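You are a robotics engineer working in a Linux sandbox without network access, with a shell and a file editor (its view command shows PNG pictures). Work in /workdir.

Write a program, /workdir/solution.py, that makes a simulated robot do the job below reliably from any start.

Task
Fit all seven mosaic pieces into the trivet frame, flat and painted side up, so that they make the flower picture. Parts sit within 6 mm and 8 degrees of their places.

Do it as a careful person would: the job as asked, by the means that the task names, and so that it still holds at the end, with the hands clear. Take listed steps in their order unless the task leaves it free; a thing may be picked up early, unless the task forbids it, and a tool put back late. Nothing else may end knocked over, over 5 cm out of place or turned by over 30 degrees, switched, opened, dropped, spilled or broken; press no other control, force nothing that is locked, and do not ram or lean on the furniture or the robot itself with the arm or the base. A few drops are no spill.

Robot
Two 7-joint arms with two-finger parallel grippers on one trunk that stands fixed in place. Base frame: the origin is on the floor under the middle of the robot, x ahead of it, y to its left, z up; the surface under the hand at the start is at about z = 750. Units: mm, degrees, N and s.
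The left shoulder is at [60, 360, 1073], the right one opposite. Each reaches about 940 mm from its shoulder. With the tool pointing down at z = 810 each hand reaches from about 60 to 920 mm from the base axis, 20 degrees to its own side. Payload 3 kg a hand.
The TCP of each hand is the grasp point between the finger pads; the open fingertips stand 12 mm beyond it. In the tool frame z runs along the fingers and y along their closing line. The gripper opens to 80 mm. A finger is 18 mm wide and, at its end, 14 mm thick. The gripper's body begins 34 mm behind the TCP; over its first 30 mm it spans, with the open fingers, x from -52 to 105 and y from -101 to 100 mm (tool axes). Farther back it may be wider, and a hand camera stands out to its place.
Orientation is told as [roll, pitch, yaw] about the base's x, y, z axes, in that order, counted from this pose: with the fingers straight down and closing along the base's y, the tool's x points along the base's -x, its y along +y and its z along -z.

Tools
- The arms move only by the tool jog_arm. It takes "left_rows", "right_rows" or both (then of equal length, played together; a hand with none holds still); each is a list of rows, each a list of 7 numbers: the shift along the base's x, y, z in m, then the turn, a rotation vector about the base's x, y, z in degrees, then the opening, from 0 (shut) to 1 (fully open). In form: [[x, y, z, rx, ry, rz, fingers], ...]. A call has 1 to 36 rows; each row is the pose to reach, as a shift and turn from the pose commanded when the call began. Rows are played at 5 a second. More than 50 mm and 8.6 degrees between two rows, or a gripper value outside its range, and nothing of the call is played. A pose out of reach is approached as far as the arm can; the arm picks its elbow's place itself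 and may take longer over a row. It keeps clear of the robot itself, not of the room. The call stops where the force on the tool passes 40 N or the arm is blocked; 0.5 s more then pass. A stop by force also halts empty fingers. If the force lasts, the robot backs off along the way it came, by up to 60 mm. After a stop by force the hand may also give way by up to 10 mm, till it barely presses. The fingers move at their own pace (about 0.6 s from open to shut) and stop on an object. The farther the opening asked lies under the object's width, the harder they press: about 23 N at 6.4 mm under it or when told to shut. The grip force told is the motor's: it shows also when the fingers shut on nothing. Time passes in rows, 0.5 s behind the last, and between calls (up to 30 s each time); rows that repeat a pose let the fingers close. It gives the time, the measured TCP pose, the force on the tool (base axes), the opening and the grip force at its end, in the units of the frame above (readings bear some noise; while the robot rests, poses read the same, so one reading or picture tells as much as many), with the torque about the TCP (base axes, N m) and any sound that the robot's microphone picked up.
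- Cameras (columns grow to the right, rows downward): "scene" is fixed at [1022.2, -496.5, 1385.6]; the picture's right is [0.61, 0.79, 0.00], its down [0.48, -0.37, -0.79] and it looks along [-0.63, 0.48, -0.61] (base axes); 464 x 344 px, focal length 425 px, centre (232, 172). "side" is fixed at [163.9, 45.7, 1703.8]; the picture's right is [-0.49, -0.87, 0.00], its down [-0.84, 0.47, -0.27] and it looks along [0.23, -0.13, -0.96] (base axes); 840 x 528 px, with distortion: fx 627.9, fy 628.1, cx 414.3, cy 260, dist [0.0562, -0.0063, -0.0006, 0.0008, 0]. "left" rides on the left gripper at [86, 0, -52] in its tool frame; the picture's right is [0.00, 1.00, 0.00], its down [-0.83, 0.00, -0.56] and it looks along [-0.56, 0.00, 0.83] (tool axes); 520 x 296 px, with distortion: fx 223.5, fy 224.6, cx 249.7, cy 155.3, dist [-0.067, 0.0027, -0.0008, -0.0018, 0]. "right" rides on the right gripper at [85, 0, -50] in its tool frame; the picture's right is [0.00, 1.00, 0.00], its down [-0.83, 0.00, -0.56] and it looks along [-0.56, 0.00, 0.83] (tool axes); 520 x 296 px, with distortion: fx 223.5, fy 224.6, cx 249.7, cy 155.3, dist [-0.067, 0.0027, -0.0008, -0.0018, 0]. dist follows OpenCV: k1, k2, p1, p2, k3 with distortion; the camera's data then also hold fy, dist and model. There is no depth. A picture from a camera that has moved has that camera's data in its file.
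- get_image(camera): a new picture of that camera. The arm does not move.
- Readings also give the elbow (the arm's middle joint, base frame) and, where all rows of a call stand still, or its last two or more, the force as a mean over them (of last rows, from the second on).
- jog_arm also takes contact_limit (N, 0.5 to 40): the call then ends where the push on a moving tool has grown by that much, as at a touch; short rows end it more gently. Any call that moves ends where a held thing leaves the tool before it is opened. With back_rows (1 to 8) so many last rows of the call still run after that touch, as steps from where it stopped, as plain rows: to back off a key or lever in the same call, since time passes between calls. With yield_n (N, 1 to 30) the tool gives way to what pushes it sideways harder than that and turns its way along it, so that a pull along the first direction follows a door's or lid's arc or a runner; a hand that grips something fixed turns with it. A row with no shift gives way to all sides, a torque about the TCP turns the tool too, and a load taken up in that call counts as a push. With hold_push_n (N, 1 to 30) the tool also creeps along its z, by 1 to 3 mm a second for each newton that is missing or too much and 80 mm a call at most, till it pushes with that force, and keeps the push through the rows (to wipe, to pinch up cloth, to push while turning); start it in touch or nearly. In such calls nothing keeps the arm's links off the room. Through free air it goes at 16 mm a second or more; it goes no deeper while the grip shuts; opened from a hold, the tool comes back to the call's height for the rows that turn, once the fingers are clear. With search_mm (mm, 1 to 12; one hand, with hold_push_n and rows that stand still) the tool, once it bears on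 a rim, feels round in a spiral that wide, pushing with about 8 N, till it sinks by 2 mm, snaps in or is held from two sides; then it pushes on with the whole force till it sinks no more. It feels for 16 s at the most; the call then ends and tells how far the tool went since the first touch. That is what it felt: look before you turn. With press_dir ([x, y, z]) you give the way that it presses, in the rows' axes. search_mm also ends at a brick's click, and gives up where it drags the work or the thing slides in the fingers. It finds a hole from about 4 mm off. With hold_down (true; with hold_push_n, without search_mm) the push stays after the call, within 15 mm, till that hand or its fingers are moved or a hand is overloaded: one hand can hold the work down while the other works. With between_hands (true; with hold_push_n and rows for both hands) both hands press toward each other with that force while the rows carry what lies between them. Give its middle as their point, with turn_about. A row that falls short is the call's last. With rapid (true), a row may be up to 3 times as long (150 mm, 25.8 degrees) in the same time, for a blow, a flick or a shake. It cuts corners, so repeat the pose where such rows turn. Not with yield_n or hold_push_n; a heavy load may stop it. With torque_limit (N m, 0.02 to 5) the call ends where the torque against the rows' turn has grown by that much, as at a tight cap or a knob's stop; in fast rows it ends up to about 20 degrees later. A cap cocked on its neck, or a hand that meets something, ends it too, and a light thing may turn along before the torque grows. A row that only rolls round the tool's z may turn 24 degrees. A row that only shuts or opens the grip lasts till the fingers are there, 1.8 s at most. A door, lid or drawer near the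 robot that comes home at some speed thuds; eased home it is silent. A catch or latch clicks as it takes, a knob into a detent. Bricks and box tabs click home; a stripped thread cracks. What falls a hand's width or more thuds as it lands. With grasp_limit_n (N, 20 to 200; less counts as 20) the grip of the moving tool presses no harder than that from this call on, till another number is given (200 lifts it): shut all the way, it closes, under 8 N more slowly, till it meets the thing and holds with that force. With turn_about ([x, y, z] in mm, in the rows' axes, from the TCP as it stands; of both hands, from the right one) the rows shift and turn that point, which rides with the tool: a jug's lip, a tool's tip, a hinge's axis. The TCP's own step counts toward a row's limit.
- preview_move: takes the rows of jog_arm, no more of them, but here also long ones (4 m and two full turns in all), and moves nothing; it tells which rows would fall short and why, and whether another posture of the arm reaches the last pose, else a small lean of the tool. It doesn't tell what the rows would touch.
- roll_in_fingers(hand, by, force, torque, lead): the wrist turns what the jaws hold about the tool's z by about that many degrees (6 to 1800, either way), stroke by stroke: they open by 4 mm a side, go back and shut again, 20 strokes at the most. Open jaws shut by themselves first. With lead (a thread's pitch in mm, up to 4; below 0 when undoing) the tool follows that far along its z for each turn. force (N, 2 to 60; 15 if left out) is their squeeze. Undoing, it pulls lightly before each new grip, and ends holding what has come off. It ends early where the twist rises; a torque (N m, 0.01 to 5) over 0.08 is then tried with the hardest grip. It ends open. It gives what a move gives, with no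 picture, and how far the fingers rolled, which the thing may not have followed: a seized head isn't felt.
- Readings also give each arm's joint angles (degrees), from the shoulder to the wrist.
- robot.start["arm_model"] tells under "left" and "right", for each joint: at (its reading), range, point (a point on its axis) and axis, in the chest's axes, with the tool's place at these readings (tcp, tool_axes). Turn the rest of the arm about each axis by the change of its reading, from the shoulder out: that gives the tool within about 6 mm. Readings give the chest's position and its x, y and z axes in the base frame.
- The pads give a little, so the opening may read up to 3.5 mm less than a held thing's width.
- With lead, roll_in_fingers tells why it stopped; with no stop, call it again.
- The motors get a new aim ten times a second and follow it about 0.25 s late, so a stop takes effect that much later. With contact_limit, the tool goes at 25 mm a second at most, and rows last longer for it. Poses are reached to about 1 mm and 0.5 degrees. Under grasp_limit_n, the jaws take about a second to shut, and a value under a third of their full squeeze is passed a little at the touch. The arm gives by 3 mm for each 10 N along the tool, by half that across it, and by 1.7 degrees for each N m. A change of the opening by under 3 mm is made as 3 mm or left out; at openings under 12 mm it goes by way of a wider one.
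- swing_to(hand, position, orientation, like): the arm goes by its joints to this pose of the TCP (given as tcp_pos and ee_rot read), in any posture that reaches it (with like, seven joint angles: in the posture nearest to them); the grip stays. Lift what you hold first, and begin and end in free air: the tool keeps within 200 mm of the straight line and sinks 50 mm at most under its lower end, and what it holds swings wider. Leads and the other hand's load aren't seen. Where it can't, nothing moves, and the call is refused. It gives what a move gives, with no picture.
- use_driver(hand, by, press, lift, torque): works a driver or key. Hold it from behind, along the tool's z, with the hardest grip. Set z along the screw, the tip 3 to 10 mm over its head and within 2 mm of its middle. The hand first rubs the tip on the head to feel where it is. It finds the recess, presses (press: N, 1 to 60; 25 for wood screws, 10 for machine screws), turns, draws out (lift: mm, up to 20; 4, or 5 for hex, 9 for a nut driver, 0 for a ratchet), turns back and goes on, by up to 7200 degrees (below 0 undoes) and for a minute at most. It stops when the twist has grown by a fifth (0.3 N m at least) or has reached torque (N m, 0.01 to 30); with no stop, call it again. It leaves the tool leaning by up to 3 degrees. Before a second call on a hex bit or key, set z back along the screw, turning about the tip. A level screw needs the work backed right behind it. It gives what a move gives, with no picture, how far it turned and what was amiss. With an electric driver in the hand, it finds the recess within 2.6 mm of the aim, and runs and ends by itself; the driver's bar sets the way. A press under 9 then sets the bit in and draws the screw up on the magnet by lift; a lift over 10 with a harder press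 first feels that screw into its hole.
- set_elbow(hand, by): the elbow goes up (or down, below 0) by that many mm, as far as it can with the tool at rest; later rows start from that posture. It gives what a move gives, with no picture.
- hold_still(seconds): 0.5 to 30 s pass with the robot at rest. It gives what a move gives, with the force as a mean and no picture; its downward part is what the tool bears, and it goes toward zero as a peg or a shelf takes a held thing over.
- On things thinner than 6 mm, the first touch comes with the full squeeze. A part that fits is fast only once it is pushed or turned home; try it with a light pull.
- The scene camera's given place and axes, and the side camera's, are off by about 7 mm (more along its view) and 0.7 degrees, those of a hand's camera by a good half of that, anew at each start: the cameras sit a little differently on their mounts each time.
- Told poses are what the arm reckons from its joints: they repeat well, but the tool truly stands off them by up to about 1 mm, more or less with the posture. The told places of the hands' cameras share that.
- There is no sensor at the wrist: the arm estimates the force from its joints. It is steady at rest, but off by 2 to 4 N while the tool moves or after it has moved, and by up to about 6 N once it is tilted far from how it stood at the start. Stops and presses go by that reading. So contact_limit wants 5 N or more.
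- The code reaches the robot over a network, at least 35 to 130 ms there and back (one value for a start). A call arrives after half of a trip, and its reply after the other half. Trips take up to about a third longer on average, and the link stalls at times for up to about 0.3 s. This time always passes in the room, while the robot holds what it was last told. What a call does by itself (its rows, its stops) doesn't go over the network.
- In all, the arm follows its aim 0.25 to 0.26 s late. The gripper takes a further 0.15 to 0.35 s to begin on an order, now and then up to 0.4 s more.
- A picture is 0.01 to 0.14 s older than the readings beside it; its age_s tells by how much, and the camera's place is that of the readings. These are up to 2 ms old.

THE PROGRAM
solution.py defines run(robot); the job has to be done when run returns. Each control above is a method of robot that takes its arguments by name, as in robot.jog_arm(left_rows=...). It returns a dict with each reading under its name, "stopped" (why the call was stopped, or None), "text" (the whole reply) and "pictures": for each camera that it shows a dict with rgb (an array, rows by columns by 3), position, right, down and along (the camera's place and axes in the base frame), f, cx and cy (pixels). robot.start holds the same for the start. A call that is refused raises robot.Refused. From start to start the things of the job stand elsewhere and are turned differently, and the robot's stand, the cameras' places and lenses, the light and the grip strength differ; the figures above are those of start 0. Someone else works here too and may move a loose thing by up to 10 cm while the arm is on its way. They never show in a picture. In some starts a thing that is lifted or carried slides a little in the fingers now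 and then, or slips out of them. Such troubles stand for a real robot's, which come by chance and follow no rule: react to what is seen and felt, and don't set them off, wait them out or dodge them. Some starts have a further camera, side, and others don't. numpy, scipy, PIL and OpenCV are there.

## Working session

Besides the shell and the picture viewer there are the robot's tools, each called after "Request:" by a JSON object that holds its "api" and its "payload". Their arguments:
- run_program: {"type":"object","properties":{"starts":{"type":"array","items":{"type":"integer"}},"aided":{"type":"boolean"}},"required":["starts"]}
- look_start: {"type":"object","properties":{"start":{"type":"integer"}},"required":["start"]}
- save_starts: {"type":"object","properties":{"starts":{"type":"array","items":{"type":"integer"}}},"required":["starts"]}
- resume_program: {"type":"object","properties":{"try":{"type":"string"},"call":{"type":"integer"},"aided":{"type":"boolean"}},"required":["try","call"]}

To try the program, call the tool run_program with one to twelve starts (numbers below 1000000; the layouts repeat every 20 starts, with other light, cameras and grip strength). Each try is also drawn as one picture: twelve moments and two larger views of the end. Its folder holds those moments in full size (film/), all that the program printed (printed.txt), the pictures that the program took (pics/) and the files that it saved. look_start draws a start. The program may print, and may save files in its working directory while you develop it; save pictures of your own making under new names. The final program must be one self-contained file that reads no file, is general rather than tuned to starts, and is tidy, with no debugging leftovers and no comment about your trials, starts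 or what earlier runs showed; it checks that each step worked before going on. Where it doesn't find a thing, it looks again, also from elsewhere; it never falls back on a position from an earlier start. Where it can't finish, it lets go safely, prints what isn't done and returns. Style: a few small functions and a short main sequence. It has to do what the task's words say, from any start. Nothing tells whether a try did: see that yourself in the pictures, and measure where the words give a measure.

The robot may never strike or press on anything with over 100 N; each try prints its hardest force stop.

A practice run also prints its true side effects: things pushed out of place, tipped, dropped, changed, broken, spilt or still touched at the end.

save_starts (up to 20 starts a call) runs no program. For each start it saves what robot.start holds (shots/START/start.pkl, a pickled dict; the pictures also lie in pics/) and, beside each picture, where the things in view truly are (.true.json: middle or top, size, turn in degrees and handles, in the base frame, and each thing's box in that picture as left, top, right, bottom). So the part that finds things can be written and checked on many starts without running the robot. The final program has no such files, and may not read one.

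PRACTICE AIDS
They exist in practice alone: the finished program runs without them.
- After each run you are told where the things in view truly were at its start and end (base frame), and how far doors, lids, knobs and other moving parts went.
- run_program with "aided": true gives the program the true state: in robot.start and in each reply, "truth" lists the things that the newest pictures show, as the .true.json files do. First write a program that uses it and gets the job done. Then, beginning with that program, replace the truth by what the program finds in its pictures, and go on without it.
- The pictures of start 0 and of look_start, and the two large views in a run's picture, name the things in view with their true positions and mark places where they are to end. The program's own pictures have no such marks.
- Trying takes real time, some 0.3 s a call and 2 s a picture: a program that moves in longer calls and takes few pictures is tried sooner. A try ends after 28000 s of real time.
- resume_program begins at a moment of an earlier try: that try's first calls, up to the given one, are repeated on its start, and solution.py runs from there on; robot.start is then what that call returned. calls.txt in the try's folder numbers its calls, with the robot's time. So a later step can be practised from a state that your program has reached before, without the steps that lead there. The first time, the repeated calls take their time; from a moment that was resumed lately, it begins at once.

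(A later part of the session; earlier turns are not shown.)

```bash
cd /workdir && ls && cat solution.py
```

```text
asm0.pkl
asm0.py
ba0.pkl
ba0.py
dev.py
explib.py
fitmodel.py
lst.py
model1.pkl
mont.py
pics
runs
shots
solution.py
start0
t_vis.py
tex0.py
v
"""Fits the seven mosaic pieces into the trivet frame.

Lengths are in mm and angles in degrees. A pose is a 4x4 matrix. That of a piece lies in the
middle of its painted face, that of the frame in the middle of its rim, and that of a hand at
its TCP, with z pointing back along the fingers and y along their closing line.
"""
from collections import namedtuple
from itertools import product

import cv2
import numpy as np
from numpy.linalg import inv, norm
from scipy.optimize import least_squares
from scipy.spatial import ConvexHull
from scipy.spatial.transform import Rotation

TABLE = 750.0                   # height of the table; each hand checks it by touch
THICK = 12.0                    # of the pieces and of the frame
RECESS = 4.0                    # the frame's floor below its rim
INNER, OUTER = 66.5, 79.0       # half widths of the frame
TIP = 12.5                      # fingertips beyond the TCP
PLAY = 4.0                      # between an opened finger and what it is to hold
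DEEP, SHALLOW = 6.0, 4.5        # how far the fingertips reach down the sides of a piece
FRAME, CENTRE = "trivet frame", "flower centre"

# Outlines in the finished picture, in the order of laying: each piece leaves room for the
# fingers that bring the next, and only the centre has to be let go above its place.
OUTLINES = {
    "two dots": [(-65.5, 13.0), (-30.1, 9.2), (-15.1, 27.1), (-24.0, 65.5), (-65.5, 65.5)],
    "three dots": [(12.5, -33.2), (18.4, -65.5), (65.5, -65.5), (65.5, -12.4), (36.9, -8.9)],
    "side petals": [(21.3, 22.2), (37.3, -7.0), (65.5, -10.4), (65.5, 65.5), (47.8, 65.5)],
    "leaves": [(-65.5, -65.5), (-62.1, -65.5), (-21.6, -22.6), (-30.3, 7.4), (-65.5, 11.0)],
    "top petals": [(-13.2, 27.5), (19.5, 23.4), (45.5, 65.5), (-21.9, 65.5)],
    "stem": [(16.5, -65.5), (10.7, -33.9), (-19.8, -23.6), (-59.4, -65.5)],
    CENTRE: [(-28.8, 8.0), (-19.4, -21.4), (11.5, -31.4), (35.1, -7.5), (19.5, 21.5), (-13.5, 25.2)],
}
WHITE, BLUE, PALE, GREEN = (220, 222, 215), (35, 68, 165), (135, 178, 228), (52, 122, 68)
YELLOW, ORANGE, OCHRE, BROWN = (208, 162, 15), (190, 82, 35), (120, 115, 90), (105, 80, 60)
SQUARE = np.array([(-1.0, -1), (1, -1), (1, 1), (-1, 1)])

# How far a fit may take a pose from where it was expected: x, y, z, then turns about them.
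FLAT = (20, 20, 0.3, 0.15, 0.15, 20)
FREE = (20, 20, 10, 8, 8, 20)

Edges = namedtuple("Edges", "points normals colours faces probes outline")
Piece = namedtuple("Piece", "outline home edges grips")
Grip = namedtuple("Grip", "pose width cost")
Sighting = namedtuple("Sighting", "pose score outline points pixels normals")
Plan = namedtuple("Plan", "cost hand grip depth")


    """A step didn't work out and is to be planned anew."""


class Stuck(Exception):
    """The job can't be finished."""


# ---------------------------------------------------------------------------- geometry

def pose_at(x=0.0, y=0.0, z=0.0, yaw=0.0, pitch=0.0, roll=0.0):
    pose = np.eye(4)
    pose[:3, :3] = Rotation.from_euler("xyz", [roll, pitch, yaw], degrees=True).as_matrix()
    pose[:3, 3] = x, y, z
    return pose


def nudged(pose, step):
    """The pose shifted by step[:3] and turned about its origin by the vector step[3:]."""
    new = pose.copy()
    new[:3, 3] += step[:3]
    new[:3, :3] = Rotation.from_rotvec(step[3:], degrees=True).as_matrix() @ pose[:3, :3]
    return new


def step_between(old, new):
    turn = Rotation.from_matrix(new[:3, :3] @ old[:3, :3].T).as_rotvec(degrees=True)
    return np.r_[new[:3, 3] - old[:3, 3], turn]


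def shifted(pose, x=0.0, y=0.0, z=0.0):
    new = pose.copy()
    new[:3, 3] += x, y, z
    return new


def yaw_of(pose):
    return np.degrees(np.arctan2(pose[1, 0] - pose[0, 1], pose[0, 0] + pose[1, 1]))


def tilt_of(pose):
    return np.degrees(np.arccos(np.clip(pose[2, 2], -1, 1)))


def levelled(pose, z):
    return pose_at(pose[0, 3], pose[1, 3], z, yaw_of(pose))


def in_space(points, z=0.0):
    return np.column_stack([points, np.full(len(points), z)])


def apply(pose, points):
    return points @ pose[:3, :3].T + pose[:3, 3]


def sides(polygon):
    """Outward normals of a counter-clockwise polygon's sides, and their offsets."""
    run = np.roll(polygon, -1, axis=0) - polygon
    normals = run[:, ::-1] * (1, -1) / norm(run, axis=1, keepdims=True)
    return normals, (normals * polygon).sum(1)


def outside(polygon, points):
    """How far points lie outside a convex polygon; negative inside."""
    normals, offsets = sides(polygon)
    return (points[:, :2] @ normals.T - offsets).max(1)


def gap(one, other):
    """The room between two convex polygons; negative where they overlap."""
    (normals, offsets), (other_normals, other_offsets) = sides(one), sides(other)
    return max((other @ normals.T - offsets).min(0).max(),
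               (one @ other_normals.T - other_offsets).min(0).max())


def walk(polygon, spacing):
    """Evenly spaced points round a polygon, with the outward normal at each."""
    ring = np.vstack([polygon, polygon[:1]])
    ends = np.r_[0, np.cumsum(norm(np.diff(ring, axis=0), axis=1))]
    way = np.arange(spacing / 2, ends[-1], spacing)
    points = np.column_stack([np.interp(way, ends, column) for column in ring.T])
    return points, sides(polygon)[0][np.searchsorted(ends, way) - 1]


def prism(pose, polygon, low, high):
    """The bounding planes of a solid, as rows that are negative inside it."""
    normals, offsets = sides(polygon)
    walls = np.column_stack([in_space(normals), -offsets])
    return np.vstack([walls, (0, 0, 1, -high), (0, 0, -1, low)]) @ inv(pose)


# ---------------------------------------------------------------------------- the mosaic

def stroke(base, tip, widths):
    """A brush stroke from base to tip, with these half widths along it."""
    run = np.subtract(tip, base)
    spine = base + np.linspace(0, 1, len(widths))[:, None] * run
    across = np.outer(widths, (run[1], -run[0])) / norm(run)
    return np.vstack([spine + across, (spine - across)[::-1]])


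def leaf(base, tip, width):
    return stroke(base, tip, 0.01 + width * np.sin(np.pi * np.linspace(0, 1, 21) ** 1.29))


def polar(radius, angle):
    return radius * np.array([np.cos(np.radians(angle)), np.sin(np.radians(angle))]).T


def disc(middle, radius):
    return middle + polar(radius, np.arange(0, 360, 10))


def painting():
    """The flower picture as polygons with their colours, from the lowest coat up."""
    heart = np.array([10.63, 14.64])
    stem = [(5.6, 4.4), (-2.7, -14.6), (-13.2, -29.1), (-30.5, -42.4), (-49.2, -49.2)]
    leaves = [((-7.7, -22.7), (-38.1, -17.3)), ((-7.7, -22.7), (15.6, -42.2)),
              ((-26.5, -39.9), (-39.6, -21.5)), ((-26.5, -39.9), (-4.6, -44.5))]
    petals = [(80, 6.8, 39.8, 9.25, BLUE), (80, 11.7, 32.1, 3.0, PALE), (102.5, 26.5, 41.2, 2.1, ORANGE)]
    dots = [(-43.9, 44.1), (-46.5, 26.7), (46.5, -26.6), (45.1, -42.6), (30.5, -46.6)]
    coats = [(SQUARE * 61.8, BLUE), (SQUARE * 59.1, WHITE)]
    coats += [(stroke(a, b, (1.1, 1.1)), GREEN) for a, b in zip(stem, stem[1:])]
    coats += [(leaf(a, b, 5.9), GREEN) for a, b in leaves]
    coats += [(leaf(heart + polar(base, angle + turn), heart + polar(tip, angle + turn), width), colour)
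              for angle, base, tip, width, colour in petals for turn in range(0, 360, 45)]
    coats += [(disc(heart, 11.4), YELLOW), (disc(heart, 4.7), ORANGE)]
    return coats + [(disc(dot, 3.7), OCHRE) for dot in dots]


def colour_at(coats, points):
    colours = np.tile(np.float32(WHITE), (len(points), 1))
    for polygon, colour in coats:
        colours[outside(polygon, points) < 0] = colour
    return colours


def piece_edges(outline, middle, coats):
    """Points on the outline and on the paint's borders, with the step in colour at each."""
    walks = [walk(polygon, 1.2) for polygon in [outline] + [coat[0] for coat in coats]]
    points, normals = (np.vstack(part) for part in zip(*walks))
    rim = np.arange(len(points)) < len(walks[0][0])
    inner, deeper, outer, farther = (colour_at(coats, points + k * normals) for k in (-0.3, -1.4, 0.3, 1.4))
    outer[rim] = farther[rim] = BROWN
    keep = (inner == deeper).all(1) & (outer == farther).all(1) & (norm(outer - inner, axis=1) > 60)
    keep &= np.where(rim, norm(points[:, None] - outline, axis=2).min(1) > 2, outside(outline, points) < -1.5)
    points, step = in_space(points[keep] - middle), (outer - inner)[keep]
    return Edges(points, in_space(normals[keep]), step / norm(step, axis=1, keepdims=True),
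                 np.tile((0.0, 0, 1), (len(points), 1)), points + (0, 0, 0.5), rim[keep])


def frame_edges():
    """Where the light floor ends: at the foot of the far walls, at the lip of the near ones."""
    points, normals = walk(SQUARE * INNER, 1.5)
    keep = np.abs(points).min(1) < INNER - 6
    points, normals = points[keep], in_space(normals[keep])
    probes = in_space(points, 0.5 - RECESS) - 6 * normals
    colours = np.full((2 * len(points), 3), -3 ** -0.5)
    return Edges(np.vstack([in_space(points, -RECESS), in_space(points)]), np.vstack([normals] * 2), colours,
                 np.vstack([-normals, normals]), np.vstack([probes] * 2), np.ones(len(colours), bool))


def grips_on(outline):
    """Ways to hold a piece: one pad flat on a side, the other on a corner or a near-parallel side."""
    points, normals = walk(outline, 0.25)
    for (normal, offset), centre in product(zip(*sides(outline)), range(-20, 21, 2)):
        along = np.array([normal[1], -normal[0]])
        slide, depth = points @ along - centre, offset - points @ normal
        flat = slide[(np.abs(slide) < 8.5) & (depth < 0.01)]
        if len(flat) * 0.25 < 12:
            continue
        far = np.argmax(np.where(np.abs(slide) < 8.5, depth, 0))
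        slant = np.degrees(np.arccos(np.clip(-normals[far] @ normal, -1, 1))) * (abs(slide[far]) > 6.5)
        if depth[far] < 80 - 2 * PLAY and slant < 20 and flat.min() - 0.5 < slide[far] < flat.max() + 0.5:
            pose = pose_at(*(centre * along + (offset - depth[far] / 2) * normal),
                           yaw=np.degrees(np.arctan2(along[1], along[0])))
            cost = slant / 3 + abs(centre) / 2 + abs(centre + slide[far]) / 4 + (68 - len(flat)) / 10
            for turn, pitch in product((0, 180), (0, 15, -15, 30)):
                rise = TIP * np.cos(np.radians(pitch)) + 9 * np.sin(np.radians(abs(pitch)))
                yield Grip(pose @ pose_at(z=rise, yaw=turn, pitch=pitch), depth[far], cost + 2 * abs(pitch))


def make_piece(corners):
    outline = np.array(corners)
    moments = cv2.moments(outline.astype(np.float32))
    middle = np.array([moments["m10"], moments["m01"]]) / moments["m00"]
    return Piece(outline - middle, pose_at(*middle, THICK - RECESS), piece_edges(outline, middle, painting()),
                 sorted(grips_on(outline - middle), key=lambda grip: grip.cost))


PIECES = {name: make_piece(corners) for name, corners in OUTLINES.items()}
EDGES = {FRAME: frame_edges(), **{name: piece.edges for name, piece in PIECES.items()}}


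def footprint(name, pose):
    outline = SQUARE * OUTER if name == FRAME else PIECES[name].outline
    return apply(pose, in_space(outline))[:, :2]


def joined(parts):
    """The edges of several things, given with their poses, as those of one."""
    moved = [Edges(apply(pose, e.points), e.normals @ pose[:3, :3].T, e.colours,
                   e.faces @ pose[:3, :3].T, apply(pose, e.probes), e.outline) for e, pose in parts]
    return Edges(*map(np.concatenate, zip(*moved)))


# ---------------------------------------------------------------------------- seeing

class Picture:
    def __init__(self, data, mount, fingers):
        self.lens, self.fingers = data, fingers
        self.rgb = cv2.GaussianBlur(data["rgb"].astype(np.float32), (0, 0), 0.6)
        self.pose = np.eye(4)
        self.pose[:3] = np.column_stack([data[key] for key in ("right", "down", "along", "position")])
        self.pose = self.pose @ mount

    def project(self, points):
        local = (points - self.pose[:3, 3]) @ self.pose[:3, :3]
        x, y = np.clip(local[:, :2] / np.maximum(local[:, 2:], 1), -3, 3).T
        k1, k2, p1, p2, k3 = self.lens.get("dist", np.zeros(5))
        r = x * x + y * y
        radial = 1 + r * (k1 + r * (k2 + r * k3))
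        u = x * radial + 2 * p1 * x * y + p2 * (r + 2 * x * x)
        v = y * radial + 2 * p2 * x * y + p1 * (r + 2 * y * y)
        focal = self.lens["f"], self.lens.get("fy", self.lens["f"])
        return np.column_stack([u, v]) * focal + (self.lens["cx"], self.lens["cy"])

    def colours(self, pixels):
        return cv2.remap(self.rgb, pixels.astype(np.float32), None, cv2.INTER_LINEAR, None, cv2.BORDER_REPLICATE)

    def shows(self, points, solids=()):
        """Which points lie in the picture, with neither a finger nor a solid in front."""
        pixels = self.project(points)
        shown = ((pixels > 3) & (pixels < np.subtract(self.rgb.shape[1::-1], 4))).all(1)
        for planes in [*solids, *self.fingers]:
            here, there = points @ planes[:, :3].T + planes[:, 3], planes @ self.pose[:, 3]
            crossing = here / (here - there + 1e-9)
            enters = np.where(here >= there, crossing, 0).max(1).clip(0)
            shown &= enters >= np.where(here < there, crossing, 1).min(1).clip(None, 1)
        return shown

    def visible(self, edges, pose, solids):
        placed = joined([(edges, pose)])
        facing = ((self.pose[:3, 3] - placed.points) * placed.faces).sum(1) > 0
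        shown = facing & self.shows(placed.points, solids) & self.shows(placed.probes, solids)
        return Edges(*(column[shown] for column in edges))

    def match(self, edges, pose, reach):
        """For each edge point the pixel within reach where its step in colour is strongest."""
        def pixels_of(points):
            return self.project(apply(pose, points))
        pixels = pixels_of(edges.points)
        run = pixels_of(edges.points + 0.1 * np.cross((0, 0, 1), edges.normals)) - pixels
        normals = run[:, ::-1] * (1, -1) / (norm(run, axis=1, keepdims=True) + 1e-9)
        scale = 10 * ((pixels_of(edges.points + 0.1 * edges.normals) - pixels) * normals).sum(1)
        normals *= np.sign(scale)[:, None]
        span = np.maximum(reach * np.abs(scale), 1.5)
        shifts = np.arange(-np.ceil(span.max()) - 1, np.ceil(span.max()) + 1.1, 0.5)
        profile = self.colours(pixels[:, None] + shifts[:, None] * normals[:, None])
        slope = ((profile[:, 2:] - profile[:, :-2]) * edges.colours[:, None]).sum(2)
        before, here, after, shifts = slope[:, :-2], slope[:, 1:-1], slope[:, 2:], shifts[2:-2]
        peaks = np.where((here >= before) & (here > after) & (np.abs(shifts) <= span[:, None]), here, 0)
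        best = np.arange(len(pixels)), peaks.argmax(1)
        bend = np.minimum(before + after - 2 * here, -1e-6)
        shift = (shifts + 0.25 * (before - after) / bend)[best]
        return pixels + shift[:, None] * normals, normals, peaks[best] > 9, span

    def misfit(self, pose, points, pixels, normals):
        return ((self.project(apply(pose, points)) - pixels) * normals).sum(1)

    def fit(self, edges, start, freedom, solids=(), reaches=(3, 3, 2, 1.5, 1, 0.7, 0.5)):
        """Draws a pose onto the edges in the picture; None if too little of the thing is in view."""
        step, prior = np.zeros(6), np.diag(0.3 / np.square(freedom))
        for reach in reaches:
            pose = nudged(start, step)
            shown = self.visible(edges, pose, solids)
            if len(shown.points) < 60 or shown.outline.sum() < 30:
                return None
            pixels, normals, found, span = self.match(shown, pose, reach)
            matches = shown.points[found], pixels[found], normals[found]
            errors = self.misfit(pose, *matches)
            slopes = np.column_stack([self.misfit(nudged(start, step + small), *matches) - errors
                                      for small in 0.01 * np.eye(6)]) / 0.01
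            change = np.zeros(6)
            for _ in range(3):
                weighted = slopes.T / (1 + np.square((errors + slopes @ change) / (span[found] / 3)))
                change = -np.linalg.solve(weighted @ slopes + prior, weighted @ errors + prior @ step)
            step += change
        good = found.copy()
        good[found] = np.abs(errors + slopes @ change) < 0.7
        return Sighting(nudged(start, step), good.mean(), good[shown.outline].mean(),
                        shown.points[good], pixels[good], normals[good])

    def plan_view(self, centre, radius, grain):
        """Directions of the edges round a point, as seen from straight above on a level plane."""
        steps = np.arange(-radius, radius + grain / 2, grain)
        points = centre + in_space(np.stack(np.meshgrid(steps, steps), -1).reshape(-1, 2))
        size = len(steps), len(steps), -1
        light = cv2.GaussianBlur(self.colours(self.project(points).reshape(size)).min(2), (0, 0), 0.8)
        slopes = np.dstack(np.gradient(light)[::-1])
        slopes *= self.shows(points).reshape(size) / np.sqrt(np.square(slopes).sum(2, keepdims=True) + 60)
        return slopes, centre[:2] - radius

    def search(self, shapes, centre, radius, turns=range(0, 360, 6)):
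        """Guesses for each shape: the poses on the level of centre that suit the picture best."""
        grain = np.clip(norm(self.pose[:3, 3] - centre) / 130, 1.2, 2.2)
        extent = {name: norm(edges.points[:, :2], axis=1).max() + grain for name, edges in shapes.items()}
        view, corner = self.plan_view(centre, radius + max(extent.values()) + grain, grain)
        guesses = {}
        for name, edges in shapes.items():
            half = int(extent[name] / grain) + 1
            scores = np.array([cv2.matchTemplate(view, stencil(edges, turn, grain, half), cv2.TM_CCORR)
                               for turn in turns])
            best, guesses[name] = scores.max(0), []
            for _ in range(4):
                row, column = np.unravel_index(best.argmax(), best.shape)
                place = corner + grain * (np.array([column, row]) + half)
                guesses[name].append(pose_at(*place, centre[2], turns[scores[:, row, column].argmax()]))
                cv2.circle(best, (int(column), int(row)), int(8 / grain), -1e9, -1)
        return guesses


def stencil(edges, turn, grain, half):
    """A shape's edge directions, dark to light, drawn as Picture.plan_view gives them."""
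    turned = joined([(edges, pose_at(yaw=turn))])
    cells = np.round(turned.points[:, :2] / grain).astype(int) + half
    drawn = np.zeros((2 * half + 1, 2 * half + 1, 2), np.float32)
    np.add.at(drawn, (cells[:, 1], cells[:, 0]), turned.normals[:, :2] * edges.colours.sum(1)[:, None].clip(-1, 1))
    return drawn


def convincing(sighting):
    """Glare can wash the paint out, so the outline alone may be enough."""
    return sighting is not None and (sighting.score > 0.68 or sighting.outline > 0.8)


def merit(sighting):
    return sighting.score + sighting.outline if sighting else 0.0
```

```bash
cd /workdir && cat t_vis.py && cat explib.py && cat dev.py mont.py && ls runs runs/*
```

```text
import time,pickle,json,sys
t=time.time()
from solution import *
print('import',time.time()-t)
for n,p in PIECES.items(): print(n,p.home[:2,3].round(1),len(p.edges.points),p.edges.outline.sum(),len(p.grips)//8,[(g.pose[:2,3].round().tolist(),round(yaw_of(g.pose)),round(g.width),round(g.cost,1)) for g in p.grips[:6:2]])
NAMES=[CENTRE,'two dots','top petals','side petals','three dots','stem','leaves']
def truth(s):
    for c in('scene','side'):
        L=json.load(open(f'shots/{s%20}/pics/000_{c}.true.json'))['things'];M=[u for u in L if 'mosaic' in u['name']]
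        if len(M)==7: break
    T={n:tpose(n,u) for n,u in zip(NAMES,M)};u=[u for u in L if 'trivet' in u['name']][0];T[FRAME]=pose_at(*u['centre'][:2],762,u['yaw']);return T
def tpose(n,u):
    O=PIECES[n].outline;return pose_at(*u['centre'][:2],u['centre'][2]+6,u['yaw'])@pose_at(*-(O.min(0)+O.max(0))/2)
def fingers(tool,w):
    return [prism(tool,SQUARE*(x,y)+(0,s*(w/2+y-1)),lo,hi) for s in(-1,1) for x,y,lo,hi in((10,9,-13,8),(12,15,8,45))]
if __name__=='__main__':
  np.set_printoptions(suppress=True,linewidth=200)
  for s in range(0,20,3):
    st=pickle.load(open(f'shots/{s}/start.pkl','rb'));T=truth(s)
    for h in('left',):
        pic=Picture(st['pictures'][h],np.eye(4),fingers(pose_at(*st[h+'_tcp_pos']),80))
        t=time.time();c=np.r_[pic.pose[0,3]+150,pic.pose[1,3],762];G=pic.search(EDGES,c,230);t1=time.time()-t
        print(s,h,'t',round(t1,1))
        for n,gs in G.items():
            F=[f for f in(pic.fit(EDGES[n],g,FREE) for g in gs) if f]
            ok=lambda f:norm(f.pose[:2,3]-T[n][:2,3])<20
            print(f'  {n:14}',pic.shows(T[n][None,:3,3])[0],[(('OK' if ok(f) else 'x'),round(f.score,2).item(),round(f.outline,2).item()) for f in F],[step_between(T[n],f.pose).round(1) for f in F[:1] if ok(f)])
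import pickle, numpy as np
from scipy.spatial.transform import Rotation as Ro
R0=np.diag([-1.,1,-1])
class Arm:
    def __init__(s,robot,side):
        s.r=robot;s.side=side
        s.p=np.array(robot.start[side+'_tcp_pos'],float)
        s.R=Ro.from_euler('xyz',robot.start[side+'_ee_rot'],degrees=True)
        s.g=1.0
    def go(s,p,R,g=None,step=40,**kw):
        g=s.g if g is None else g
        d=np.array(p,float)-s.p; rv=(R*s.R.inv()).as_rotvec(degrees=True)
        n=int(max(1,np.ceil(np.linalg.norm(d)/step),np.ceil(np.linalg.norm(rv)/8)))
        rows=[[*(d*k/n/1000),*(rv*k/n),g] for k in range(1,n+1)]
        rows+= [rows[-1]]*2
        out=s.r.jog_arm(**{s.side+'_rows':rows},**kw)
        s.p=np.array(p,float);s.R=R;s.g=g
        return out
def rot(yaw,pitch=0): return Ro.from_euler('xyz',[0,pitch,yaw],degrees=True)
import pickle,cv2,numpy as np,json
from mont import mont
from scipy.spatial.transform import Rotation as Ro
def project(cam,P):
    M=np.array([cam['right'],cam['down'],cam['along']])
    q=(P-cam['position'])@M.T
    x=q[...,0]/q[...,2];y=q[...,1]/q[...,2]
    k1,k2,p1,p2,k3=cam.get('dist',np.zeros(5))
    r2=x*x+y*y;s=1+k1*r2+k2*r2*r2+k3*r2**3
    xd=x*s+2*p1*x*y+p2*(r2+2*x*x);yd=y*s+p1*(r2+2*y*y)+2*p2*x*y
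    return np.stack([cam['f']*xd+cam['cx'],cam.get('fy',cam['f'])*yd+cam['cy']],-1)
def rect(cam,c,yaw,z,half,res):
    g=np.arange(-half,half+1e-6,res);X,Y=np.meshgrid(g,-g)
    a=np.radians(yaw)
    P=np.stack([c[0]+X*np.cos(a)-Y*np.sin(a),c[1]+X*np.sin(a)+Y*np.cos(a),np.full_like(X,z)],-1)
    uv=project(cam,P).astype(np.float32)
    return cv2.remap(cam['rgb'],uv[...,0],uv[...,1],cv2.INTER_CUBIC)
import cv2,numpy as np,pickle,sys
def mont(ims,cols):
    h=max(i.shape[0] for i in ims);w=max(i.shape[1] for i in ims)
    rows=(len(ims)+cols-1)//cols
    M=np.zeros((rows*h,cols*w,3),np.uint8)
    for k,i in enumerate(ims):
        M[k//cols*h:k//cols*h+i.shape[0],k%cols*w:k%cols*w+i.shape[1]]=i
    return M
if __name__=='__main__':
    S=[pickle.load(open(f'shots/{s}/start.pkl','rb')) for s in range(20)]
    for c,cols in(('scene',4),('left',4),('right',4)):
        cv2.imwrite(f'v/m_{c}.png',mont([s['pictures'][c]['rgb'][...,::-1] for s in S],cols))
    cv2.imwrite(f'v/m_side.png',mont([cv2.resize(s['pictures']['side']['rgb'][...,::-1],None,fx=.6,fy=.6,interpolation=cv2.INTER_AREA) for s in S],4))
runs:
002_start1
003_start0
004_start9
005_start16
005_start4
006_start29

runs/002_start1:
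pics

runs/003_start0:
calls.txt
film
film.png
log.pkl
pics
printed.txt
solution.py

runs/004_start9:
calls.txt
film
film.png
log.pkl
pics
printed.txt
solution.py

runs/005_start16:
calls.txt
film
film.png
log.pkl
pics
printed.txt
solution.py

runs/005_start4:
calls.txt
film
film.png
log.pkl
pics
printed.txt
solution.py

runs/006_start29:
calls.txt
film
film.png
pics
printed.txt
solution.py
```

View /workdir/start0/pics/000_scene.png

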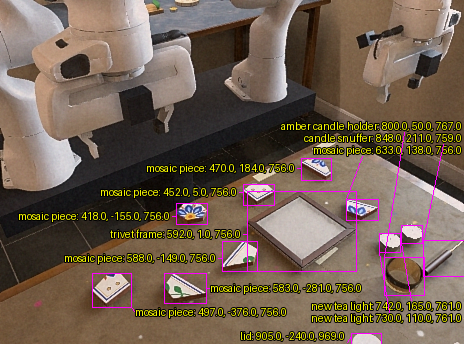

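View /workdir/v/m_scene.png

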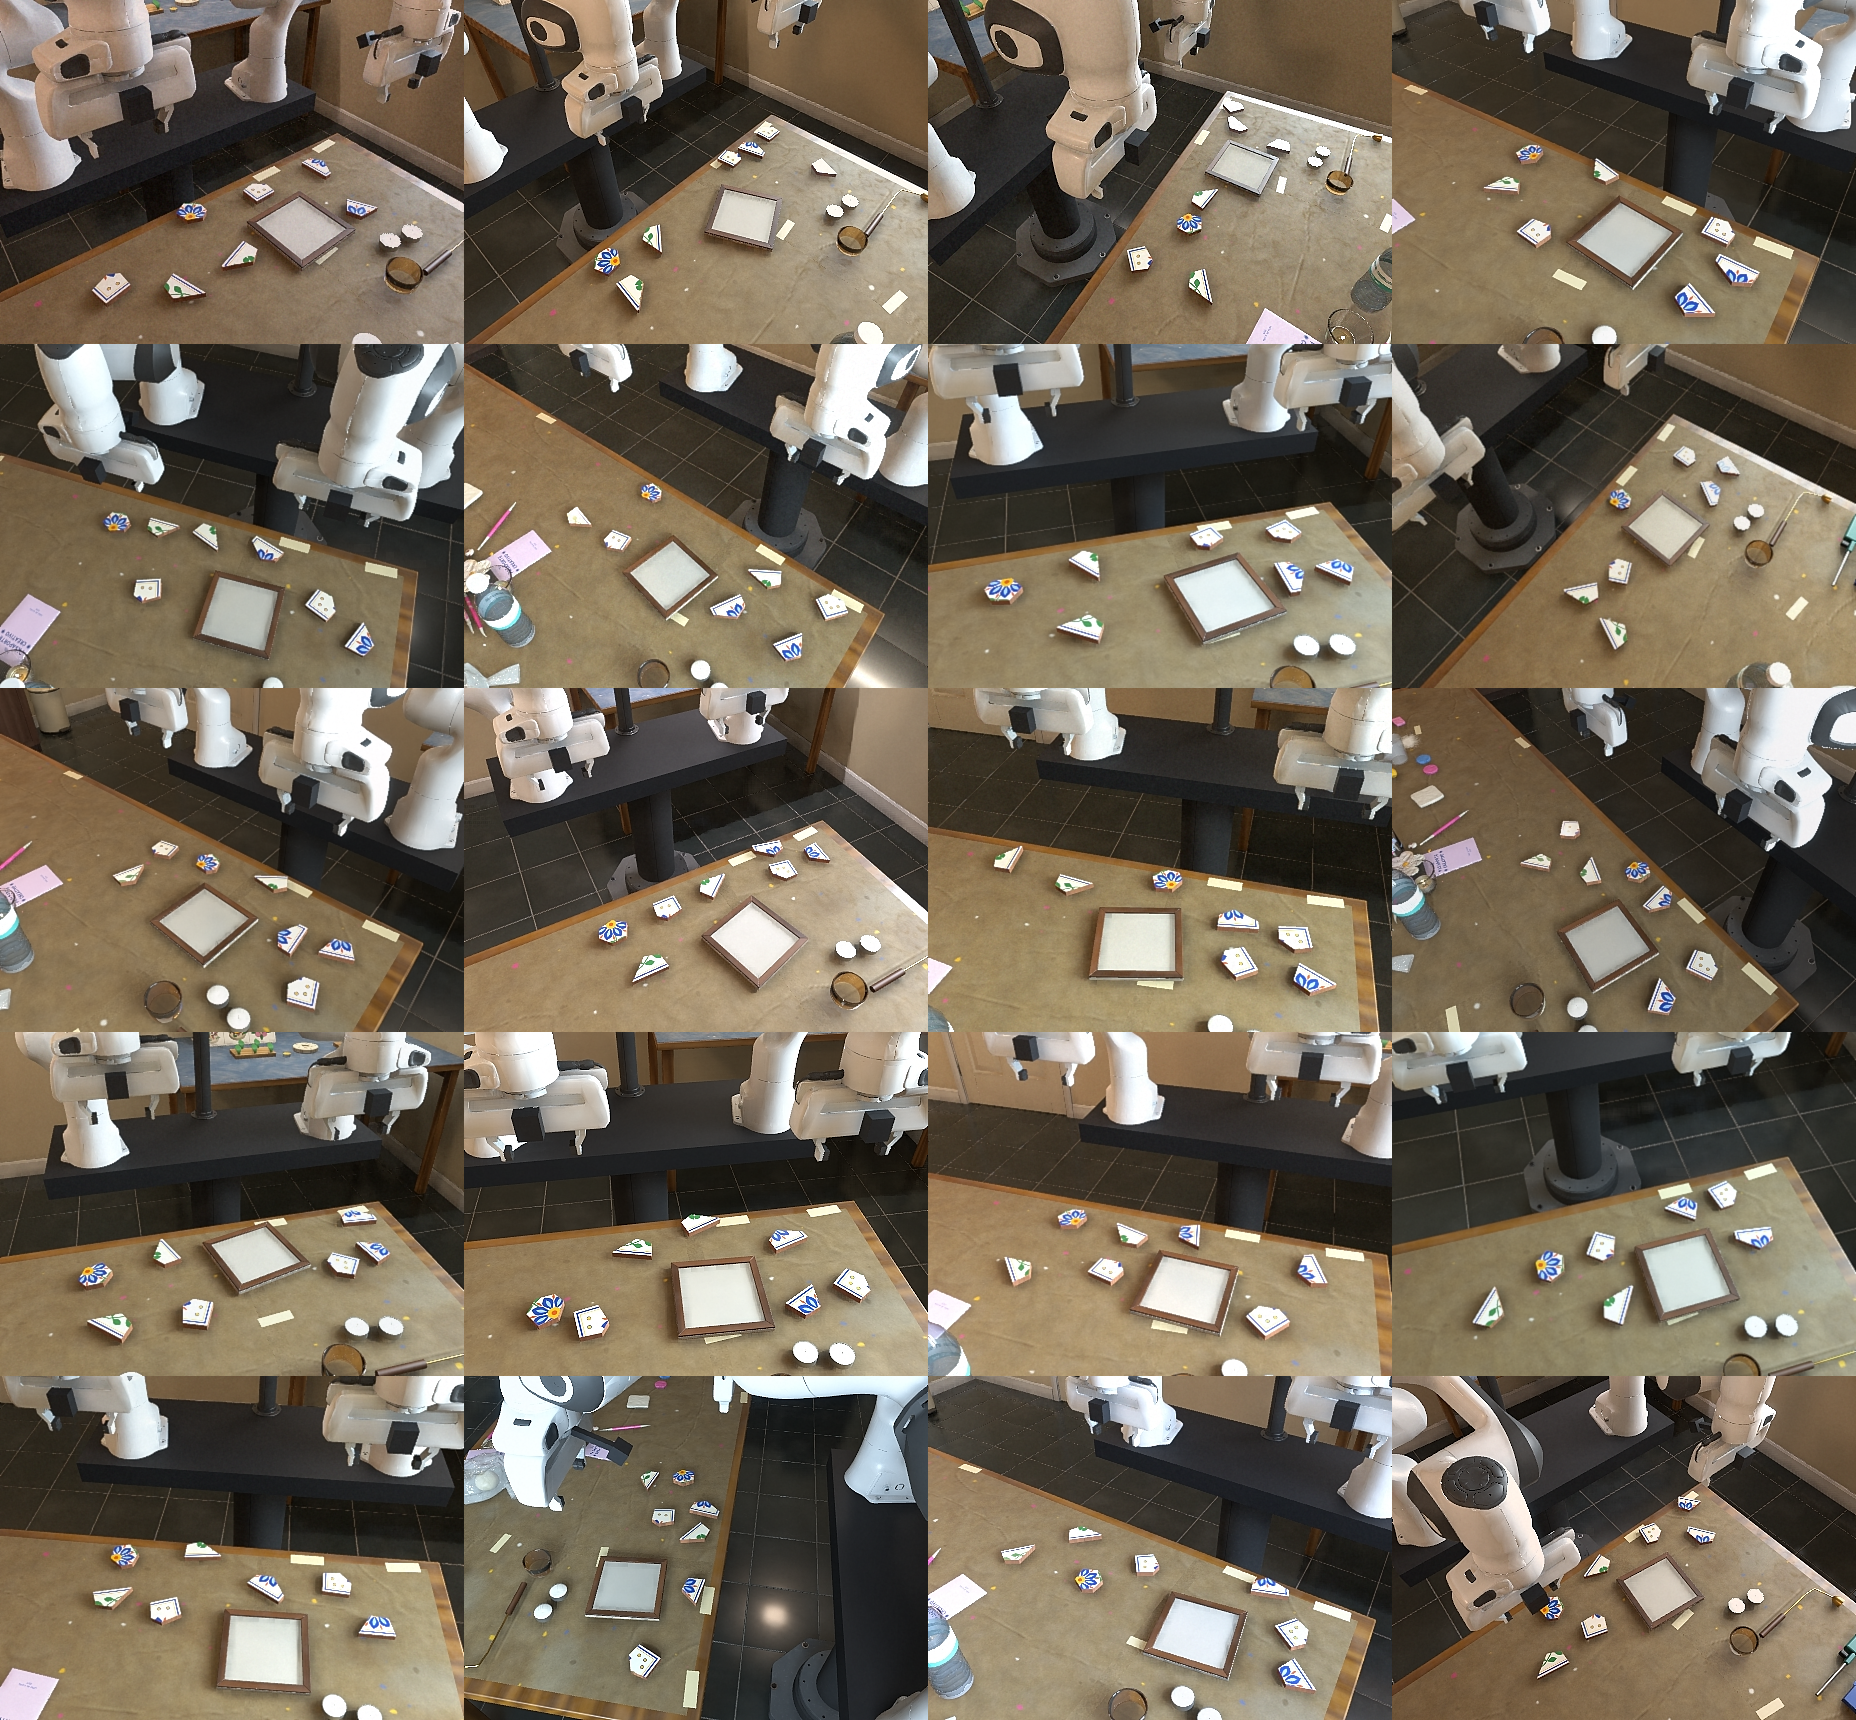

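```bash
cd /workdir && cat runs/005_start4/solution.py && cat runs/005_start4/printed.txt | head -80 && cat runs/006_start29/solution.py && cat runs/006_start29/printed.txt | head -60; ls v
```

```text
import pickle, numpy as np
from scipy.spatial.transform import Rotation as Ro
R0=np.diag([-1.,1,-1])
class Arm:
    def __init__(s,robot,side):
        s.r=robot;s.side=side
        s.p=np.array(robot.start[side+'_tcp_pos'],float)
        s.R=Ro.from_euler('xyz',robot.start[side+'_ee_rot'],degrees=True)
        s.g=1.0
    def go(s,p,R,g=None,step=40,**kw):
        g=s.g if g is None else g
        d=np.array(p,float)-s.p; rv=(R*s.R.inv()).as_rotvec(degrees=True)
        n=int(max(1,np.ceil(np.linalg.norm(d)/step),np.ceil(np.linalg.norm(rv)/8)))
        rows=[[*(d*k/n/1000),*(rv*k/n),g] for k in range(1,n+1)]
        rows+= [rows[-1]]*2
        out=s.r.jog_arm(**{s.side+'_rows':rows},**kw)
        s.p=np.array(p,float);s.R=R;s.g=g
        return out
def rot(yaw,pitch=0): return Ro.from_euler('xyz',[0,pitch,yaw],degrees=True)
def run(robot):
    A={h:Arm(robot,h) for h in('left','right')}
    log=[];T={}
    for t in robot.start['truth']: T[tuple(t.get('centre',[0]))]=t
    def view(h,t,yaw,pitch,dist):
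        c=t['centre'][:2]+[762]
        R=rot(yaw,pitch);M=R.as_matrix()@R0
        cam=np.array(c)-dist*(M@np.array([-.5635,0,.826]))
        p=cam-M@np.array([86,0,-52])
        r=A[h].go(p,R)
        o=robot.get_image(camera=h)
        log.append((h,t,o,r))
    things=[t for t in T.values() if 'mosaic' in t['name'] or 'trivet' in t['name']]
    for h,sg in(('right',-1),('left',1)):
        o='left' if h=='right' else 'right'
        A[o].go([400,-sg*380,1050],rot(0))
        for t in things:
            c=t['centre']
            if (c[1]<0)!=(h=='right') and 'trivet' not in t['name']: continue
            if 'trivet' in t['name']:
                for yaw,pitch,d in[(0,20,180),(-90,0,150),(0,0,150),(-sg*170,0,150)]: view(h,t,yaw,pitch,d)
            else:
                for yaw,pitch,d in[(-sg*170,0,100),(-80,0,100),(0,15,112)]: view(h,t,yaw,pitch,d)
                A[h].go(A[h].p,rot(-sg*10))
    A['left'].go([400,380,1050],rot(0))
    # small-step behaviour
    a=A['right'];a.go([600,-100,800],rot(20))
    rng=np.random.default_rng(0)
    for k in range(14):
        d=rng.normal(0,.4,3)
        o=a.go(a.p+d,a.R);print(d.round(2),(o['right_tcp_pos']-a.p).round(2),o['right_ee_rot'])
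    for k in range(6):
        o=a.go(a.p+[0,0,-8 if k%2==0 else 8],a.R,step=4);print((o['right_tcp_pos']-a.p).round(2),o['right_ee_rot'])
    pickle.dump((robot.start,log),open('log.pkl','wb'))
[ 0.05 -0.05  0.26] [ -58.75 -120.65  -23.26] [14.6, -14.0, 14.3]
[ 0.04 -0.21  0.14] [ -58.79 -120.43  -23.4 ] [14.6, -14.0, 14.3]
[ 0.52  0.38 -0.28] [ -59.31 -120.81  -23.12] [14.6, -14.0, 14.3]
[-0.51 -0.25  0.02] [ -58.81 -120.56  -23.14] [14.6, -14.0, 14.3]
[-0.93 -0.09 -0.5 ] [ -58.28 -120.57  -22.84] [14.4, -14.2, 14.6]
[-0.29 -0.22 -0.13] [ -57.98 -120.36  -22.71] [14.4, -14.2, 14.6]
[ 0.16  0.42 -0.05] [ -58.15 -120.77  -22.66] [14.4, -14.2, 14.6]
[ 0.55 -0.27  0.14] [ -58.7  -120.51  -22.8 ] [14.4, -14.2, 14.6]
[ 0.36  0.04 -0.3 ] [ -58.96 -120.55  -22.6 ] [14.4, -14.1, 14.5]
[-0.37 -0.18  0.09] [ -58.59 -120.36  -22.69] [14.4, -14.1, 14.5]
[-0.4  -0.08 -0.06] [ -58.58 -120.48  -22.53] [14.4, -14.2, 14.6]
[0.22 0.09 0.14] [ -58.8  -120.56  -22.67] [14.4, -14.2, 14.6]
[-0.26 -0.05  0.31] [ -58.54 -120.51  -22.98] [14.4, -14.2, 14.6]
[ 0.6  -0.5   0.61] [ -58.74 -121.31  -23.39] [14.6, -14.0, 14.3]
[ -58.54 -120.81  -16.59] [13.4, -14.1, 14.5]
[ -58.94 -121.21  -23.49] [14.6, -14.0, 14.3]
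[ -58.94 -121.21  -16.69] [13.4, -14.1, 14.5]
[ -58.84 -121.31  -23.29] [14.6, -14.0, 14.3]
[ -58.94 -121.11  -16.69] [13.5, -14.1, 14.4]
[ -58.94 -121.31  -23.39] [14.6, -14.0, 14.3]
import numpy as np
from scipy.spatial.transform import Rotation as Ro
def run(robot):
    st={'o':robot.start}
    def mv(h,p,yaw,g=0,hold=0,step=40,**kw):
        o=st['o'];d=np.array(p,float)-o[h+'_tcp_pos'];rv=(Ro.from_euler('z',yaw,degrees=True)*Ro.from_euler('xyz',o[h+'_ee_rot'],degrees=True).inv()).as_rotvec(degrees=True)
        n=int(max(1,np.ceil(np.linalg.norm(d)/step),np.ceil(np.linalg.norm(rv)/8)))
        rows=[[*(d*k/n/1000),*(rv*k/n),g] for k in range(1,n+1)];rows+=rows[-1:]*hold
        o=st['o']=robot.jog_arm(**{h+'_rows':rows},**kw)
        return f"{(o[h+'_tcp_pos']-np.array(p)).round(1)}{(o[h+'_ee_rot']-np.array([0,0,yaw])).round(1)}"
    np.set_printoptions(suppress=True)
    mv('left',[380,430,1060],0)
    for p,yaw,hold in(([600,-100,800],40,0),([800,-100,800],-60,0),([650,30,800],100,2),([790,-70,800],0,2)):
        print(p,'hold',hold,*[mv('right',p,yaw,hold=hold) for k in range(4)])
        p=np.array(p,float)
        print('  step',*[mv('right',p+d,yaw,hold=hold) for d in([.5,0,0],[.5,0,0],[0,.5,0],[0,.5,0])])
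        print('  down',*[mv('right',p+[0,.5,d],yaw,hold=hold,step=3,contact_limit=7) for d in(-9,-9,-14,0,-14)])
        mv('right',p,yaw)
    for p in([720,-170],[760,-220],[650,-20]):
        mv('right',[*p,800],0);print('touch',mv('right',[*p,755],0,step=3,contact_limit=6),st['o']['right_tcp_pos'],st['o']['right_contact_force']);mv('right',[*p,800],0)
    mv('right',[380,-430,1060],0)
    for p in([650,-20],[640,270],[750,200]):
        mv('left',[*p,800],0);print('touch',mv('left',[*p,755],0,step=3,contact_limit=6),st['o']['left_tcp_pos'],st['o']['left_contact_force']);mv('left',[*p,800],0)
[600, -100, 800] hold 0 [ 0.1 -0.3 -0.3][0.  0.2 0.1] [ 0.  -0.3 -0.3][ 0.   0.  -0.1] [-0.4  0.6  0.9][-0.1  0.  -0.1] [-0.1 -0.4 -0.2][ 0.   0.1 -0.1]
  step [ 0.4  0.  -0.2][ 0.   0.1 -0.1] [ 0.3 -0.1 -0.2][-0.2 -0.4  0.4] [-0.5  0.2 -0.4][ 0.4 -0.1 -0.1] [-0.4  0.1  1. ][-0.1  0.  -0.1]
  down [0.3 0.1 0.1][ 0.   0.1 -0.1] [0.2 0.2 0.1][ 0.   0.  -0.1] [-0.5 -0.5 -0.2][0.  0.  0.4] [ 0.1  0.2 -0.3][ 0.   0.1 -0.1] [ 0.3 -0.3  0. ][ 0.   0.1 -0.1]
[800, -100, 800] hold 0 [-0.2  0.   0.1][-0.3  0.   0. ] [-0.2 -0.1  0.3][ 0.3 -0.1  0.2] [-0.3 -0.2 -0.2][ 0.2 -0.1  0.2] [0.8 0.6 0.5][-0.3 -0.1 -0.3]
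  step [-0.1  0.5 -0.3][ 0.  -0.1  0.1] [-0.3 -0.8 -0.5][ 0.  -0.1  0. ] [-0.2  0.   1. ][0.1 0.4 0. ] [ 0.6  0.3 -0.7][ 0.  -0.1  0. ]
  down [-0.3 -0.2 -0.1][ 0.  -0.1  0. ] [-0.3 -0.2  0. ][ 0.  -0.1  0. ] [-0.1  0.   0.2][ 0.  -0.1  0. ] [ 0.3 -0.2  0.1][0.1 0.4 0. ] [ 0.2  0.6 -0.5][-0.1 -0.1  0. ]
[650, 30, 800] hold 2 [-0.3 -0.5  0.5][-0.1  0.2 -0.2] [-0.1  0.1 -0.2][ 0.  -0.3  0.3] [-0.1  0.2 -0.2][-0.1  0.2 -0.2] [-0.1  0.2 -0.2][-0.1  0.2 -0.2]
  step [ 0.6 -0.4  0.1][ 0.5 -0.2  0.3] [-0.1  0.2  0.2][-0.1  0.  -0.1] [ 0.3 -0.3  0.1][-0.1  0.  -0.1] [0.  0.7 0. ][-0.1  0.  -0.1]
  down [-0.4 -0.7 -0.2][0.  0.  0.4] [0.1 0.5 0. ][ 0.   0.  -0.1] [ 0.5 -0.3  0.4][ 0.   0.  -0.1] [-0.5 -0.1 -0.7][ 0.   0.  -0.1] [-0.2  0.1  0.4][ 0.   0.  -0.1]
[790, -70, 800] hold 2 [-0.3 -0.4  0.6][ 0.5 -0.1 -0.2] [0.5 0.8 0. ][-0.2  0.1 -0.2] [-0.1 -0.4  0. ][-0.2  0.1  0.3] [-0.6  0.1 -0.3][-0.1 -0.1 -0.1]
  step [ 0.4 -0.2 -0.3][-0.1 -0.1 -0.1] [ 0.2 -0.4  0.8][ 0.4  0.1 -0.1] [ 0.2  0.4 -0.6][-0.1 -0.1  0.4] [-0.7  0.   0.6][-0.1 -0.1 -0.1]
  down [ 0.2  0.1 -0.2][-0.1 -0.1 -0.1] [ 0.5 -0.4  0.1][0.1 0.3 0. ] [-0.1  0.8  0.3][0.1 0.3 0. ] [-0.5 -0.6 -0.7][-0.2 -0.3  0. ] [ 0.5  0.2 -0.1][ 0.3 -0.1  0. ]
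touch [ 0.3 -0.1  7.6][0.2 0.  0. ] [720.3, -170.1, 762.6] [0.6, 0.4, -1.1]
touch [-0.2  0.   7.4][0.  0.  0.1] [759.8, -220.0, 762.4] [1.0, -1.0, 1.4]
touch [0.2 0.4 7.4][ 0.  -0.2 -0.1] [650.2, -19.6, 762.4] [0.7, -0.1, 0.8]
touch [0.7 0.5 7.7][-0.1 -0.1 -0.1] [650.7, -19.5, 762.7] [2.8, -3.2, 0.3]
touch [ 0.  -0.6  7.7][-0.1  0.  -0.1] [640.0, 269.4, 762.7] [1.9, -1.4, -1.5]
touch [ 0.2 -0.4  7.6][-0.1  0.  -0.1] [750.2, 199.6, 762.6] [1.1, -0.4, -0.8]
a.png
b.png
m_left.png
m_right.png
m_scene.png
m_side.png
```

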